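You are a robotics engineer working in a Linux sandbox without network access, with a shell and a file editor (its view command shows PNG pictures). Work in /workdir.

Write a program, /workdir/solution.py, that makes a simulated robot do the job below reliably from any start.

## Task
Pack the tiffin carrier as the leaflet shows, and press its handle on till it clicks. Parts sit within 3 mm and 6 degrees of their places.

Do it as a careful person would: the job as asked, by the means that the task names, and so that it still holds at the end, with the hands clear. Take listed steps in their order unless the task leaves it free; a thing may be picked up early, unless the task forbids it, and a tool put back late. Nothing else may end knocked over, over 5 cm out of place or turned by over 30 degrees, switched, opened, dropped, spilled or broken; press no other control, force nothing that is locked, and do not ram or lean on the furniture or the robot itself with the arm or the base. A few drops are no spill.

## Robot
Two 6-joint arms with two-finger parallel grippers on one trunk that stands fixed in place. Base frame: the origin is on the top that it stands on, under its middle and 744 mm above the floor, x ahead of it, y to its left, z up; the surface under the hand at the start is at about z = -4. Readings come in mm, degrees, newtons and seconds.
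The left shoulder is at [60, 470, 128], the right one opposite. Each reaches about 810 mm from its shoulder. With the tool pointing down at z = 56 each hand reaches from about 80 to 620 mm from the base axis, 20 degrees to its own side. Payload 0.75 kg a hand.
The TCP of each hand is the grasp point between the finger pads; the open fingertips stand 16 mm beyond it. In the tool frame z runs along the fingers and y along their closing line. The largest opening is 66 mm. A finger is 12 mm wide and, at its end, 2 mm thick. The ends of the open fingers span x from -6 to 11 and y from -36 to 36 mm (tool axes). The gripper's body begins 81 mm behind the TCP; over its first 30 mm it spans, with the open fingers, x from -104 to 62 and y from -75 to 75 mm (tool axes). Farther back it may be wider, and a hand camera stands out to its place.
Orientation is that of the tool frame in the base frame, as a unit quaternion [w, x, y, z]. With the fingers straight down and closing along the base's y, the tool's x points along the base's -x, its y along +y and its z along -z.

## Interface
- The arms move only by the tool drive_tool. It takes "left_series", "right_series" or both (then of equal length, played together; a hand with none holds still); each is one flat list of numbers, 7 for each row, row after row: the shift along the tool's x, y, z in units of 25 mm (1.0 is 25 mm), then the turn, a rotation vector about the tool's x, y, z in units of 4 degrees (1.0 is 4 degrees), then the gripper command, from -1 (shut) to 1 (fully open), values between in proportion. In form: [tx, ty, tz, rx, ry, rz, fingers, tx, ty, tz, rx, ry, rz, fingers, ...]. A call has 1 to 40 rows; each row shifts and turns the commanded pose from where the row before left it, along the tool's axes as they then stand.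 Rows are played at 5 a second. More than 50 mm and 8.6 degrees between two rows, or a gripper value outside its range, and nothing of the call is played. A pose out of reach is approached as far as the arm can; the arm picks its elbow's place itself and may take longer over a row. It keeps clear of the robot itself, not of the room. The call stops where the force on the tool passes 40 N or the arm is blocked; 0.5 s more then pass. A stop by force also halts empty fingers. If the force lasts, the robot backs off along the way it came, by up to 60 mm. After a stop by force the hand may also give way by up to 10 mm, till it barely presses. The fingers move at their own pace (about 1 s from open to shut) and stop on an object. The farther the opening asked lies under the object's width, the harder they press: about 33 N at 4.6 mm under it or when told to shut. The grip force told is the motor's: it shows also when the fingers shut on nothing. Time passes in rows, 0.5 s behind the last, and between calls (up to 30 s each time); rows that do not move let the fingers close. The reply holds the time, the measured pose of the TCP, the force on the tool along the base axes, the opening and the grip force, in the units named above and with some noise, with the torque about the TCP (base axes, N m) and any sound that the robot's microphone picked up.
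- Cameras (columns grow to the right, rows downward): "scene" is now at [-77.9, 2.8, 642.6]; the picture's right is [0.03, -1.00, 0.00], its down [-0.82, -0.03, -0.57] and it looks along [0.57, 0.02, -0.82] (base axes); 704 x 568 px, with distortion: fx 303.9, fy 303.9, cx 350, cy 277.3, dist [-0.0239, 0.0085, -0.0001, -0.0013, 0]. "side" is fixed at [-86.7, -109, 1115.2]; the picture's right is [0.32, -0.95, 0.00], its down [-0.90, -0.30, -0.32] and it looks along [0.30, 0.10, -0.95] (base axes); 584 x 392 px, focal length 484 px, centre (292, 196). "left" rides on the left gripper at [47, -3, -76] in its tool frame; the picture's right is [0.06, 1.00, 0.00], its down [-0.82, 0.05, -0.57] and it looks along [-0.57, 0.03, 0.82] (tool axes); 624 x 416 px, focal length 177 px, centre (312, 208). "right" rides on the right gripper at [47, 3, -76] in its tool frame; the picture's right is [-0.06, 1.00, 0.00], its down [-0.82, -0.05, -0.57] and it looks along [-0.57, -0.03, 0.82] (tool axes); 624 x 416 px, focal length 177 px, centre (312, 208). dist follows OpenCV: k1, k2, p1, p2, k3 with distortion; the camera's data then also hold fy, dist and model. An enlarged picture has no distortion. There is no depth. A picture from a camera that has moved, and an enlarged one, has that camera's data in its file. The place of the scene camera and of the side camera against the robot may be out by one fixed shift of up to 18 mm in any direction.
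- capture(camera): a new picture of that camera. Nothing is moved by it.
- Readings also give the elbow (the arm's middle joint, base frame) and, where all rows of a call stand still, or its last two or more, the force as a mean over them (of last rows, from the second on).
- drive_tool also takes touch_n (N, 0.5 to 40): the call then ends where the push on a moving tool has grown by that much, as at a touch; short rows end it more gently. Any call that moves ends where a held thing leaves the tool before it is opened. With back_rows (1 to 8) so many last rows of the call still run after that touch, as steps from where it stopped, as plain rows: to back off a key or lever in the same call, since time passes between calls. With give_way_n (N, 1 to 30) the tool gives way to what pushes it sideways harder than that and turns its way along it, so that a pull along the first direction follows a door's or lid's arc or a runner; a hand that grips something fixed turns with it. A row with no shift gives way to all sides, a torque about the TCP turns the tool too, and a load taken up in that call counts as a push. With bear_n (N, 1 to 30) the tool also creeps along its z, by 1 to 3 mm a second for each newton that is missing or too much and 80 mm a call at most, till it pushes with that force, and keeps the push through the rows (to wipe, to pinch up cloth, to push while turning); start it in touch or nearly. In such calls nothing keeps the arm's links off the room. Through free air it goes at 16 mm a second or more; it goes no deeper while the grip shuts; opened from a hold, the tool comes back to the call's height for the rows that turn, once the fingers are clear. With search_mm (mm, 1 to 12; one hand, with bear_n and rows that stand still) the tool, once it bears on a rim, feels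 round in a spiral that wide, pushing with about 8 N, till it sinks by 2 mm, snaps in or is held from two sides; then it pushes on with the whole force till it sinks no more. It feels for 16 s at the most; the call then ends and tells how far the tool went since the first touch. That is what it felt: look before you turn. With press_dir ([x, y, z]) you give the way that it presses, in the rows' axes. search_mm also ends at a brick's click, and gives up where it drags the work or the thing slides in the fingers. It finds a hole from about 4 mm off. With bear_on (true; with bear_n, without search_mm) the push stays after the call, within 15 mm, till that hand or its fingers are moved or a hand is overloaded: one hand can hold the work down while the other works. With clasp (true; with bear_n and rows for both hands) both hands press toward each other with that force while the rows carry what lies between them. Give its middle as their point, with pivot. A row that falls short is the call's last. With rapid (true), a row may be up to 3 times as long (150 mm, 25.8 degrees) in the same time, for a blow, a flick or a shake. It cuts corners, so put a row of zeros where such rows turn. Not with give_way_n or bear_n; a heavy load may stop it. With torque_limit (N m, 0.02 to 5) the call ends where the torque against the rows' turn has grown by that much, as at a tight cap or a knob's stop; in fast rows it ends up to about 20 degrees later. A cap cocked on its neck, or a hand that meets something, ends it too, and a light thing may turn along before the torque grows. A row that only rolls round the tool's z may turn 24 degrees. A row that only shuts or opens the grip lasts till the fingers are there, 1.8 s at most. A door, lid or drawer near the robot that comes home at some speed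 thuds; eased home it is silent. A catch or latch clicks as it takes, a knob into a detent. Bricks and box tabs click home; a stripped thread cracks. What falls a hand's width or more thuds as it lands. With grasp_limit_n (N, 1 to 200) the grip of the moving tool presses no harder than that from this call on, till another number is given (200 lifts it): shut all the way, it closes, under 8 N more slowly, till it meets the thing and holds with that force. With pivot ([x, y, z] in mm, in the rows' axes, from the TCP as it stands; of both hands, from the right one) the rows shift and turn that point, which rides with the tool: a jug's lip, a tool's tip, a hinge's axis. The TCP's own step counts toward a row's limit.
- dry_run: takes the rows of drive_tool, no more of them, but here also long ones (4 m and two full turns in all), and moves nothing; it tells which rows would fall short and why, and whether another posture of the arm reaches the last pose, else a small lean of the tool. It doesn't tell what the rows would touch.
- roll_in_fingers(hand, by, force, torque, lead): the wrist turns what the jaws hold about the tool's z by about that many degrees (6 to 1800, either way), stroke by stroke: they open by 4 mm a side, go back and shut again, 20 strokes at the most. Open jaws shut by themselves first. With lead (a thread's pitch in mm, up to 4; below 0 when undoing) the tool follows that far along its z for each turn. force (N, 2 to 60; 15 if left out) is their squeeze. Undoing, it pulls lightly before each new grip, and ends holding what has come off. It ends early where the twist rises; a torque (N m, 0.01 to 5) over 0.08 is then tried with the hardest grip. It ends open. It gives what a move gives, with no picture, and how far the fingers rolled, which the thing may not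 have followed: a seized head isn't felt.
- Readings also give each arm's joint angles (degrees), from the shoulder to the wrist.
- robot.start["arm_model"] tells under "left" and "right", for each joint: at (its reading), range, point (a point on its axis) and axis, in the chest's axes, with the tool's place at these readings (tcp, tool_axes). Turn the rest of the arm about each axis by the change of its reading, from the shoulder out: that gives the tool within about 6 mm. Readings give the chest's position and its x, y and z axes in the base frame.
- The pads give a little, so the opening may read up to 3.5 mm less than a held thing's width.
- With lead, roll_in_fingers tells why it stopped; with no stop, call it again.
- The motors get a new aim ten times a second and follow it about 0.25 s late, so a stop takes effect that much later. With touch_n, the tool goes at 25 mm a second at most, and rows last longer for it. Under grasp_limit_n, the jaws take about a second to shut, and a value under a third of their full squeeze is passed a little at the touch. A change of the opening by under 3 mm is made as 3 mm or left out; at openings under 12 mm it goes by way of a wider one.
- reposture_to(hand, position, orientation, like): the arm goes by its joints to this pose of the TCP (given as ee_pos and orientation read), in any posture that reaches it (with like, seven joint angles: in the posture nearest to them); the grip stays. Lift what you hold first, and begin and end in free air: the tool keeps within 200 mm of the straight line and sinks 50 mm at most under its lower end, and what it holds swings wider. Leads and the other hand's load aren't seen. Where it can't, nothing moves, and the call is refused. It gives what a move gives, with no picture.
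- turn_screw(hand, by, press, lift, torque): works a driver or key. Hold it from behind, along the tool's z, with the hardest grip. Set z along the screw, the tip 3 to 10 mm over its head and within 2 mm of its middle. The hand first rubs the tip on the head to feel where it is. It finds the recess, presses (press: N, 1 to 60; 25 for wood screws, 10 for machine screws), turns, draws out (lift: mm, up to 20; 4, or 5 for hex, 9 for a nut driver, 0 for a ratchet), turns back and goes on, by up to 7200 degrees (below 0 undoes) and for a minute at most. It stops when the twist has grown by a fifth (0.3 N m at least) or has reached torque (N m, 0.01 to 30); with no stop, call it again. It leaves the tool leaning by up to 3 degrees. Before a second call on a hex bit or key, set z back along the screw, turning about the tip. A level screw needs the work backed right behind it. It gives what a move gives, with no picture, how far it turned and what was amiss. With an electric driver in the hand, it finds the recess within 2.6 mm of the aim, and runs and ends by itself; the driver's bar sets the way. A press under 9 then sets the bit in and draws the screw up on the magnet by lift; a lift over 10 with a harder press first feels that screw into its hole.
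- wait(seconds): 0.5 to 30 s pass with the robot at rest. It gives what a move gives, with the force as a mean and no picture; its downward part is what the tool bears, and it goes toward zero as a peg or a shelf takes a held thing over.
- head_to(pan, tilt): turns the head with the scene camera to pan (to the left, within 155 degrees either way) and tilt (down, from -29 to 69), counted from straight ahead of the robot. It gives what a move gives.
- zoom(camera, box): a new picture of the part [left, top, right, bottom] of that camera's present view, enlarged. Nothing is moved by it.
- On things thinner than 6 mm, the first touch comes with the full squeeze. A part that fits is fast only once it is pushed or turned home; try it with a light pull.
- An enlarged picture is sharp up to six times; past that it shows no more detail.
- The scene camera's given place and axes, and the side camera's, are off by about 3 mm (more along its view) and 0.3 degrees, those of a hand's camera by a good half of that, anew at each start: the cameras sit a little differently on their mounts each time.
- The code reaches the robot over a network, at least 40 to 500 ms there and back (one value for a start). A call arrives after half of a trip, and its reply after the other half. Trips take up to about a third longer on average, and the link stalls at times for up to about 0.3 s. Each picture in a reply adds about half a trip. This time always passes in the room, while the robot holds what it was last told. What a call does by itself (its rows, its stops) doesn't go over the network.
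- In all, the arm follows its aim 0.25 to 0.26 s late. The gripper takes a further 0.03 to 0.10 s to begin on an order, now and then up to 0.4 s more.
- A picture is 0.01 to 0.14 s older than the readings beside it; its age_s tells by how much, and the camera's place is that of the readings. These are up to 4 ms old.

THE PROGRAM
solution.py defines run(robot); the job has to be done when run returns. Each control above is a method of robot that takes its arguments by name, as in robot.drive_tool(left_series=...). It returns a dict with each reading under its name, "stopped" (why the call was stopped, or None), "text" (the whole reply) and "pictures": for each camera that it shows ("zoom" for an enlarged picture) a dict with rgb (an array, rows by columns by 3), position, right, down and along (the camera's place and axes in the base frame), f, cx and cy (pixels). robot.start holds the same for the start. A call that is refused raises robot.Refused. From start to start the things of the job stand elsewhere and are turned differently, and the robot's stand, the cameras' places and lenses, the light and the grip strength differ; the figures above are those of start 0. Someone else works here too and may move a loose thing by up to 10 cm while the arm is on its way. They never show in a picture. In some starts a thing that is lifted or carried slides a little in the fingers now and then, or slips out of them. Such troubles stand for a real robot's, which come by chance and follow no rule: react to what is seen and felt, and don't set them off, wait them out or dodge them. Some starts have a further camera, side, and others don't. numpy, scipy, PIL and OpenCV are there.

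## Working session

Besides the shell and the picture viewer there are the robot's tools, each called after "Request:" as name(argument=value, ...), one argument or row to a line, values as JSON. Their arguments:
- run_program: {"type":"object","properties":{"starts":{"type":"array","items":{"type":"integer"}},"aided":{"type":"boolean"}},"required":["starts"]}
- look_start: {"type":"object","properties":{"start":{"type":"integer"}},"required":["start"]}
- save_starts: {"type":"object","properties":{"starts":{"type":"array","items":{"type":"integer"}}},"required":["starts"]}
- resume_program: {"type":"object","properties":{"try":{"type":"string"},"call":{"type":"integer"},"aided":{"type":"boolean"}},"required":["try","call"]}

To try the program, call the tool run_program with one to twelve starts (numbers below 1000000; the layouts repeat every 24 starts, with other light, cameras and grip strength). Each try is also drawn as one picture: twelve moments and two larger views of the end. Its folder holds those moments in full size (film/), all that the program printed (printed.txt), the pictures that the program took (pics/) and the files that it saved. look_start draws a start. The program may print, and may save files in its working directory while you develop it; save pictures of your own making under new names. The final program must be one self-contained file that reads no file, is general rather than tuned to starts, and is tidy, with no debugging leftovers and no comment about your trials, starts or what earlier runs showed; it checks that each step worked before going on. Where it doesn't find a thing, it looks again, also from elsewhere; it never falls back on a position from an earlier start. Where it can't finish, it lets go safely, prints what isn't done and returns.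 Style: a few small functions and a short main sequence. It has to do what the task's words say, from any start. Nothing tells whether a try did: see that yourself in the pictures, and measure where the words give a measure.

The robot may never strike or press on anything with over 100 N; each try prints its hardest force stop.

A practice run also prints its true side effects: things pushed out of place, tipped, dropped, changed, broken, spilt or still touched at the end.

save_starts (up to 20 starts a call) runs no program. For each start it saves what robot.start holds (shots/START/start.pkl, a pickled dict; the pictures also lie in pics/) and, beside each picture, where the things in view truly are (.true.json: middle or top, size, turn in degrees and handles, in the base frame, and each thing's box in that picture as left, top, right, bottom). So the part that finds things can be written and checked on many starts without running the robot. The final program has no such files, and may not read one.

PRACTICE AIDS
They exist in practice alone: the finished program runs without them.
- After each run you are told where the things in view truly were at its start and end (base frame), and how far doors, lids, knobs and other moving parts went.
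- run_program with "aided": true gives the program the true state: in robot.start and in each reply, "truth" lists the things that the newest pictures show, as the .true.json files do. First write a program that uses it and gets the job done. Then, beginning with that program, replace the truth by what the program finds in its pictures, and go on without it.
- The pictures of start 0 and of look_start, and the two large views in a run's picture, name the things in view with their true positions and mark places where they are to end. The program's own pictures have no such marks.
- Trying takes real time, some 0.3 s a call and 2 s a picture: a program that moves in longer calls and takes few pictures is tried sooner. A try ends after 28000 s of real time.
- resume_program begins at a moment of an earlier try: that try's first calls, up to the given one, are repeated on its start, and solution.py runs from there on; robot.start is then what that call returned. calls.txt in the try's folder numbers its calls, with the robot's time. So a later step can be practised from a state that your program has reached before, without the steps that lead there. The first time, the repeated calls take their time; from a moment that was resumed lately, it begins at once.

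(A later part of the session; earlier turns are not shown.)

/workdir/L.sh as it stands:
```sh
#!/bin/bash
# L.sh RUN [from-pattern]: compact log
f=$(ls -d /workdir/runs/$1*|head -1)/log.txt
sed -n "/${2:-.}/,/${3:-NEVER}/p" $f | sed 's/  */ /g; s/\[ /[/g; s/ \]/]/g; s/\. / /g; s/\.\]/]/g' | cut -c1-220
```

Request:
run_program(
  starts=[2,3,8],
  aided=true,
)

```text
start 2: the program ran to its end; ended at 795 s after 440 calls; force stops 1, the hardest at 48 N; side effects: none; picture: runs/015_start2/film.png
truly, at the start (base frame, mm): tiffin frame middle [406.0, -30.0, 127.0], turned -91.0 degrees; yellow tiffin pot middle [377.0, -430.0, 35.0], turned 4.0 degrees; green tiffin pot middle [439.0, 195.0, 35.0], turned -101.0 degrees; blue tiffin pot middle [420.0, -250.0, 35.0], turned -75.0 degrees; pink tiffin pot middle [235.0, 374.0, 35.0], turned 29.0 degrees; chilli sauce cup middle [425.0, 385.0, 23.0], turned 7.0 degrees; tiffin lid middle [209.0, -298.0, 24.0], turned 33.0 degrees; carrying handle middle [283.0, 205.0, 35.0], turned -11.0 degrees; tiffin parts board middle [368.0, 275.0, 1.0], turned -101.0 degrees; tiffin parts board middle [353.0, -330.0, 1.0], turned -75.0 degrees; tiffin leaflet middle [630.0, -18.0, 129.0], turned -88.0 degrees
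truly, at the end (base frame, mm): tiffin frame middle [406.0, -29.0, 127.0], turned -90.0 degrees; yellow tiffin pot middle [407.0, -30.0, 30.0], turned 89.0 degrees; green tiffin pot middle [407.0, -30.0, 80.0], turned -90.0 degrees; blue tiffin pot middle [406.0, -29.0, 130.0], turned -90.0 degrees; pink tiffin pot middle [407.0, -30.0, 180.0], turned -90.0 degrees; chilli sauce cup middle [406.0, -30.0, 180.0], turned -141.0 degrees; tiffin lid middle [408.0, -29.0, 219.0], turned -94.0 degrees; carrying handle middle [406.0, -29.0, 268.0], turned 90.0 degrees; tiffin parts board middle [353.0, -330.0, 1.0], turned -75.0 degrees; tiffin parts board middle [368.0, 275.0, 1.0], turned -101.0 degrees
Setback: the frame is not where it was
Setback: the right arm was stopped: stopped in row 1 (right hand): the force on the tool passed its limit at 48 N (the readings are from after the stop); the commanded pose is now the measured one
The tiffin carrier is packed, and its handle has clicked.

start 3: the program ran to its end; ended at 142 s after 109 calls; force stops 0; side effects: none; picture: runs/015_start3/film.png
truly, at the start (base frame, mm): tiffin frame middle [380.0, -71.0, 127.0], turned -83.0 degrees; yellow tiffin pot middle [292.0, -484.0, 35.0], turned 177.0 degrees; green tiffin pot middle [450.0, 180.0, 35.0], turned -109.0 degrees; blue tiffin pot middle [433.0, -374.0, 35.0], turned 99.0 degrees; pink tiffin pot middle [337.0, 358.0, 35.0], turned -109.0 degrees; chilli sauce cup middle [493.0, 312.0, 24.0], turned 168.0 degrees; tiffin lid middle [203.0, -255.0, 25.0], turned 46.0 degrees; carrying handle middle [297.0, 213.0, 35.0], turned -19.0 degrees; tiffin parts board middle [391.0, 270.0, 2.0], turned -109.0 degrees; tiffin leaflet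 middle [618.0, -61.0, 129.0], turned -93.0 degrees; tiffin parts board middle [323.0, -367.0, 2.0], turned -83.0 degrees
truly, at the end (base frame, mm): tiffin frame middle [380.0, -68.0, 127.0], turned -81.0 degrees; yellow tiffin pot middle [382.0, -68.0, 30.0], turned -81.0 degrees; green tiffin pot middle [450.0, 180.0, 35.0], turned -109.0 degrees; blue tiffin pot middle [433.0, -374.0, 35.0], turned 99.0 degrees; pink tiffin pot middle [337.0, 358.0, 35.0], turned -109.0 degrees; chilli sauce cup middle [493.0, 312.0, 24.0], turned 168.0 degrees; tiffin lid middle [203.0, -255.0, 25.0], turned 46.0 degrees; carrying handle middle [297.0, 213.0, 35.0], turned -19.0 degrees; tiffin parts board middle [323.0, -367.0, 2.0], turned -83.0 degrees; tiffin parts board middle [391.0, 270.0, 2.0], turned -109.0 degrees
Setback: there is no room to take the green pot
Setback: there is no room to take the green pot
Setback: there is no room to take the green pot
Setback: there is no room to take the green pot
Setback: there is no room to take the green pot
Not done: still to be packed are the green pot, blue pot, sauce cup, pink pot, lid, handle.

start 8: the program ran to its end; ended at 608 s after 387 calls; force stops 0; side effects: none; picture: runs/015_start8/film.png
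truly, at the start (base frame, mm): tiffin frame middle [371.0, 50.0, 124.0], turned -90.0 degrees; yellow tiffin pot middle [284.0, -353.0, 32.0], turned 137.0 degrees; green tiffin pot middle [434.0, 267.0, 32.0], turned -101.0 degrees; blue tiffin pot middle [405.0, -170.0, 32.0], turned -91.0 degrees; pink tiffin pot middle [371.0, 454.0, 32.0], turned -10.0 degrees; chilli sauce cup middle [477.0, 427.0, 20.0], turned -7.0 degrees; tiffin lid middle [166.0, -117.0, 21.0], turned 24.0 degrees; carrying handle middle [278.0, 277.0, 32.0], turned -11.0 degrees; tiffin parts board middle [363.0, 347.0, -2.0], turned -101.0 degrees; tiffin parts board middle [319.0, -228.0, -2.0], turned -91.0 degrees; tiffin leaflet middle [609.0, 42.0, 126.0], turned -94.0 degrees
truly, at the end (base frame, mm): tiffin frame middle [369.0, 51.0, 124.0], turned -89.0 degrees; yellow tiffin pot middle [369.0, 50.0, 27.0], turned -88.0 degrees; green tiffin pot middle [368.0, 51.0, 77.0], turned -89.0 degrees; blue tiffin pot middle [368.0, 51.0, 127.0], turned -89.0 degrees; pink tiffin pot middle [369.0, 50.0, 177.0], turned -89.0 degrees; chilli sauce cup middle [368.0, 50.0, 177.0], turned 11.0 degrees; tiffin lid middle [368.0, 50.0, 216.0], turned -105.0 degrees; carrying handle middle [369.0, 51.0, 265.0], turned 91.0 degrees; tiffin parts board middle [363.0, 347.0, -2.0], turned -101.0 degrees; tiffin parts board middle [319.0, -228.0, -2.0], turned -91.0 degrees
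The tiffin carrier is packed, and its handle has clicked.
```

```bash
cd /workdir; for s in 2 3 8; do echo "--- $s"; grep -n "=====\|TROUBLE\|TEXT" runs/015_start$s/log.txt | cut -c1-150; done; ./L.sh 015_start2 "===== press" | grep -v mend;  ./L.sh 015_start8 "===== press" | grep -v mend
```

```text
--- 2
21:TROUBLE the frame is not where it was
39:===== yellow pot right 0.6 lean 42.0 [39.76 35.8  -1.  ] up False
158:===== green pot left 0.56 lean 54.0 [-39.76  35.8   -1.  ] up True
250:===== blue pot right 0.41 lean 42.0 [-39.76 -35.8   -1.  ] up True
329:===== sauce cup left 0.44 lean 0.0 [-0. -1. 38.] up True
376:===== pink pot left 0.53 lean 54.0 [ 39.76 -35.8   -1.  ] up True
449:===== lid right 0.5 lean 40.0 [ 2.37 -1.99 34.24] up True
462:  TEXT stops so far: 1, the hardest at 48 N
463:  TEXT stopped in row 1 (right hand): the force on the tool passed its limit at 48 N (the readings are from after the stop); the commanded pose is
464:TROUBLE the right arm was stopped: stopped in row 1 (right hand): the force on the tool passed its limit at 48 N (the readings are from after the 
465:  TEXT stops so far: 1, the hardest at 48 N
468:  TEXT stops so far: 1, the hardest at 48 N
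469:  TEXT stops so far: 1, the hardest at 48 N
471:  TEXT stops so far: 1, the hardest at 48 N
473:  TEXT stops so far: 1, the hardest at 48 N
474:  TEXT stops so far: 1, the hardest at 48 N
477:  TEXT stops so far: 1, the hardest at 48 N
479:  TEXT stops so far: 1, the hardest at 48 N
482:===== lid right 0.44 lean 40.0 [ 2.37 -1.99 34.24] up True
484:  TEXT stops so far: 1, the hardest at 48 N
488:  TEXT stops so far: 1, the hardest at 48 N
491:  TEXT stops so far: 1, the hardest at 48 N
495:  TEXT stops so far: 1, the hardest at 48 N
497:  TEXT stops so far: 1, the hardest at 48 N
499:  TEXT stops so far: 1, the hardest at 48 N
501:  TEXT stops so far: 1, the hardest at 48 N
503:  TEXT stops so far: 1, the hardest at 48 N
505:  TEXT stops so far: 1, the hardest at 48 N
511:  TEXT stops so far: 1, the hardest at 48 N
518:  TEXT stops so far: 1, the hardest at 48 N
520:  TEXT stops so far: 1, the hardest at 48 N
522:  TEXT stops so far: 1, the hardest at 48 N
529:  TEXT stops so far: 1, the hardest at 48 N
536:  TEXT stops so far: 1, the hardest at 48 N
538:  TEXT stops so far: 1, the hardest at 48 N
540:  TEXT stops so far: 1, the hardest at 48 N
547:  TEXT stops so far: 1, the hardest at 48 N
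549:  TEXT stops so far: 1, the hardest at 48 N
551:  TEXT stops so far: 1, the hardest at 48 N
558:  TEXT stops so far: 1, the hardest at 48 N
565:  TEXT stops so far: 1, the hardest at 48 N
566:  TEXT stops so far: 1, the hardest at 48 N
567:  TEXT stops so far: 1, the hardest at 48 N
573:  TEXT stops so far: 1, the hardest at 48 N
575:  TEXT stops so far: 1, the hardest at 48 N
579:===== handle left 0.35 lean 52.24 [-0.13 -1.58 49.58] up False
581:  TEXT stops so far: 1, the hardest at 48 N
585:  TEXT stops so far: 1, the hardest at 48 N
588:  TEXT stops so far: 1, the hardest at 48 N
590:  TEXT stops so far: 1, the hardest at 48 N
594:  TEXT stops so far: 1, the hardest at 48 N
596:  TEXT stops so far: 1, the hardest at 48 N
598:  TEXT stops so far: 1, the hardest at 48 N
600:  TEXT stops so far: 1, the hardest at 48 N
602:  TEXT stops so far: 1, the hardest at 48 N
608:  TEXT stops so far: 1, the hardest at 48 N
617:  TEXT stops so far: 1, the hardest at 48 N
619:  TEXT stops so far: 1, the hardest at 48 N
621:  TEXT stops so far: 1, the hardest at 48 N
630:  TEXT stops so far: 1, the hardest at 48 N
632:  TEXT stops so far: 1, the hardest at 48 N
634:  TEXT stops so far: 1, the hardest at 48 N
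643:  TEXT stops so far: 1, the hardest at 48 N
652:  TEXT stops so far: 1, the hardest at 48 N
653:  TEXT stops so far: 1, the hardest at 48 N
654:  TEXT stops so far: 1, the hardest at 48 N
662:  TEXT stops so far: 1, the hardest at 48 N
664:  TEXT stops so far: 1, the hardest at 48 N
668:===== press right 45.0
670:  TEXT stops so far: 1, the hardest at 48 N
673:  TEXT stops so far: 1, the hardest at 48 N
675:  TEXT stops so far: 1, the hardest at 48 N
679:  TEXT stops so far: 1, the hardest at 48 N
680:  TEXT stops so far: 1, the hardest at 48 N
682:  TEXT stops so far: 1, the hardest at 48 N
684:  TEXT stops so far: 1, the hardest at 48 N
686:  TEXT heard: snap
687:  TEXT stops so far: 1, the hardest at 48 N
689:  TEXT stops so far: 1, the hardest at 48 N
690:  TEXT stops so far: 1, the hardest at 48 N
693:  TEXT stops so far: 1, the hardest at 48 N
--- 3
26:===== yellow pot right 0.48 lean 48.0 [39.76 35.8  -1.  ] up True
130:TROUBLE there is no room to take the green pot
133:TROUBLE there is no room to take the green pot
136:TROUBLE there is no room to take the green pot
139:TROUBLE there is no room to take the green pot
142:TROUBLE there is no room to take the green pot
--- 8
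26:===== yellow pot right 0.67 lean 54.0 [39.76 35.8  -1.  ] up True
121:===== green pot left 0.43 lean 48.0 [-39.76  35.8   -1.  ] up True
205:===== blue pot right 0.58 lean 54.0 [39.76 35.8  -1.  ] up True
277:===== sauce cup left 0.48 lean 0.0 [ 0.97 -0.26 38.  ] up True
324:===== pink pot left 0.33 lean 36.0 [ 39.76 -35.8   -1.  ] up True
409:===== lid right 0.56 lean 50.0 [ 3.42 -1.98 33.62] up True
467:===== handle left 0.27 lean 33.23 [-0.13 -0.58 50.16] up False
550:===== press left 45.0
564:  TEXT heard: snap
===== press right 45.0
travel right [415.33 -82.67 358.32] risk 0.09 [-1.62 -16.71 95.06 -0.33 101.2 -0.92] [34.47 13.88 58.61 36.39 78.79 -52.05]
 TEXT stops so far: 1, the hardest at 48 N
#186 sight handle sup 0.74 [(163, 0.81)] [-4.98 -0.7 -3.45] [1.28 0.56 1.47] | true [407 -30 269] 90.0 0 err [12.1 3.7 1.6] 2.3
 TEXT stops so far: 1, the hardest at 48 N
 move right [-0.02 -1.54 -3.12] [-0.4 0.33 -0.28] [-0.07 -0.2 0.73 -0.2 -0.12 0.14] [-1.1, -0.9, 3.4]
 TEXT stops so far: 1, the hardest at 48 N
 move right [0.56 0.26 -0.85] [0.1 -0.19 0.19] [-0.04 0.05 0.15 0.14 -0.19 -0.45] [-5.2, -4.0, -3.2]
#187 sight handle sup 0.74 [(127, 0.84)] [0.14 0.32 -0.97] [-0.15 -0.44 -0.02] | true [407 -30 269] 90.0 0 err [8.8 1.3 -1.6] 0.2
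 TEXT stops so far: 1, the hardest at 48 N
 TEXT stops so far: 1, the hardest at 48 N
 move right [-0.23 -0.49 1] [-0.08 -0.31 -0.18] [0.09 -0.26 0.17 -0.34 -0.2 0.11] [-9.6, -9.5, -6.8]
 TEXT stops so far: 1, the hardest at 48 N
 push right [-2.37 0.1 12.09] [1.26 -0.48 0.03] [0.01 0.69 0.67 -0.61 -0.11 -0.2] [11.2, 7.8, 11.6] 6.1
 TEXT stops so far: 1, the hardest at 48 N
 push right [-0.59 0.81 11.37] [1.73 -0.82 -0.14] [0.11 1.43 0.89 -1.51 0.63 0.12] [-5.0, -2.5, 11.1] 6.5
 TEXT heard: snap
 TEXT stops so far: 1, the hardest at 48 N
 push right [-1.26 0.17 10.4] [1.44 -0.76 -0.12] [0.16 2.27 0.92 -2.21 1.24 0.36] [-0.5, 1.6, 17.7] 6.8
 TEXT stops so far: 1, the hardest at 48 N
 TEXT stops so far: 1, the hardest at 48 N
 move right [-1.04 1.07 -0.08] [0.33 -0.07 0.22] [0.08 -0.18 0.48 0.33 -0.42 -0.38] [-12.2, -9.0, -9.2]
travel right [330 -470 300] risk 0.14 [39.14 22.11 49.31 35.16 77.83 -49.57] [-1.82 -16.52 93.12 0.16 102.6 -1.81]
 TEXT stops so far: 1, the hardest at 48 N
===== press left 45.0
travel left [371.61 100.04 356.73] risk 0.1 [2.31 -17.19 95.14 -2.09 102.02 1.79] [-36.93 5.4 70.24 -34.83 75.8 -127.52]
#176 sight handle sup 0.81 [(227, 0.84)] [-0.63 1.62 -1.14] [0.66 -0.5 0.11] | true [368 50 266] 91.0 0 err [3.3 -6.1 0.1] -0.7
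 move left [-0.75 -0.36 0.04] [0.12 0.04 -0.02] [-0.13 0.01 -0.07 0.15 0.09 -0.19] [2.8, -1.4, 5.1]
#177 sight handle sup 0.8 [(224, 0.82)] [0.8 -0.3 0.21] [-0.21 -0.32 -0.12] | true [368 50 266] 91.0 0 err [3.3 -3.8 -1.6] -0.3
 move left [-0.4 1.53 0.07] [0.1 0.02 0.19] [0.05 -0.3 0.36 0.13 -0.05 -0.13] [-7.2, 7.9, -5.2]
 move left [0.18 -0.26 -1.36] [0.28 -0.08 -0.03] [-0.09 0.13 -0.05 0.29 0.03 -0.05] [-9.1, 8.4, -7.3]
 push left [-0.28 -1.69 4.99] [-0.47 -0.07 -0.05] [0.09 -0.1 0.87 0.16 -0.3 0.32] [10.4, -8.6, 8.2] 7.8
 push left [-0.69 -0.13 4.62] [-0.8 -0.39 -0.01] [0.05 0.36 0.75 0.64 0.1 -0.03] [11.6, -12.5, 10.7] 8.1
 push left [-0.48 0.07 4.32] [-0.73 -0.41 0.17] [0.04 0.86 0.53 0.96 0.61 -0.18] [0.0, -0.3, 7.1] 7.8
 push left [-0.48 0 4.22] [-0.36 -0.38 -0.19] [0.04 1.07 0.87 1.05 0.48 -0.33] [-5.2, 4.5, 3.8] 8.1
 push left [-0.48 0.01 4.12] [-0.4 -0.2 -0.17] [-0.02 1.23 1.25 1.28 0.26 -0.45] [1.2, -1.8, 14.2] 8.1
 TEXT heard: snap
 push left [0.4 -0.71 3.21] [-0.54 -0.01 0.27] [-0.05 1.34 1.47 1.56 0.47 -0.24] [6.4, -4.9, 25.1] 8.1
 move left [-0.88 -0.63 -1.16] [-0.12 0.28 -0.17] [-0.01 0.02 0.26 -0.36 -0.08 0.17] [-11.3, 8.1, -9.1]
travel left [330 470 300] risk 0.15 [-42.31 11.45 66.5 -33.92 71.03 -130.46] [0.15 -16.23 93.83 -0.08 103.31 0.52]
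```

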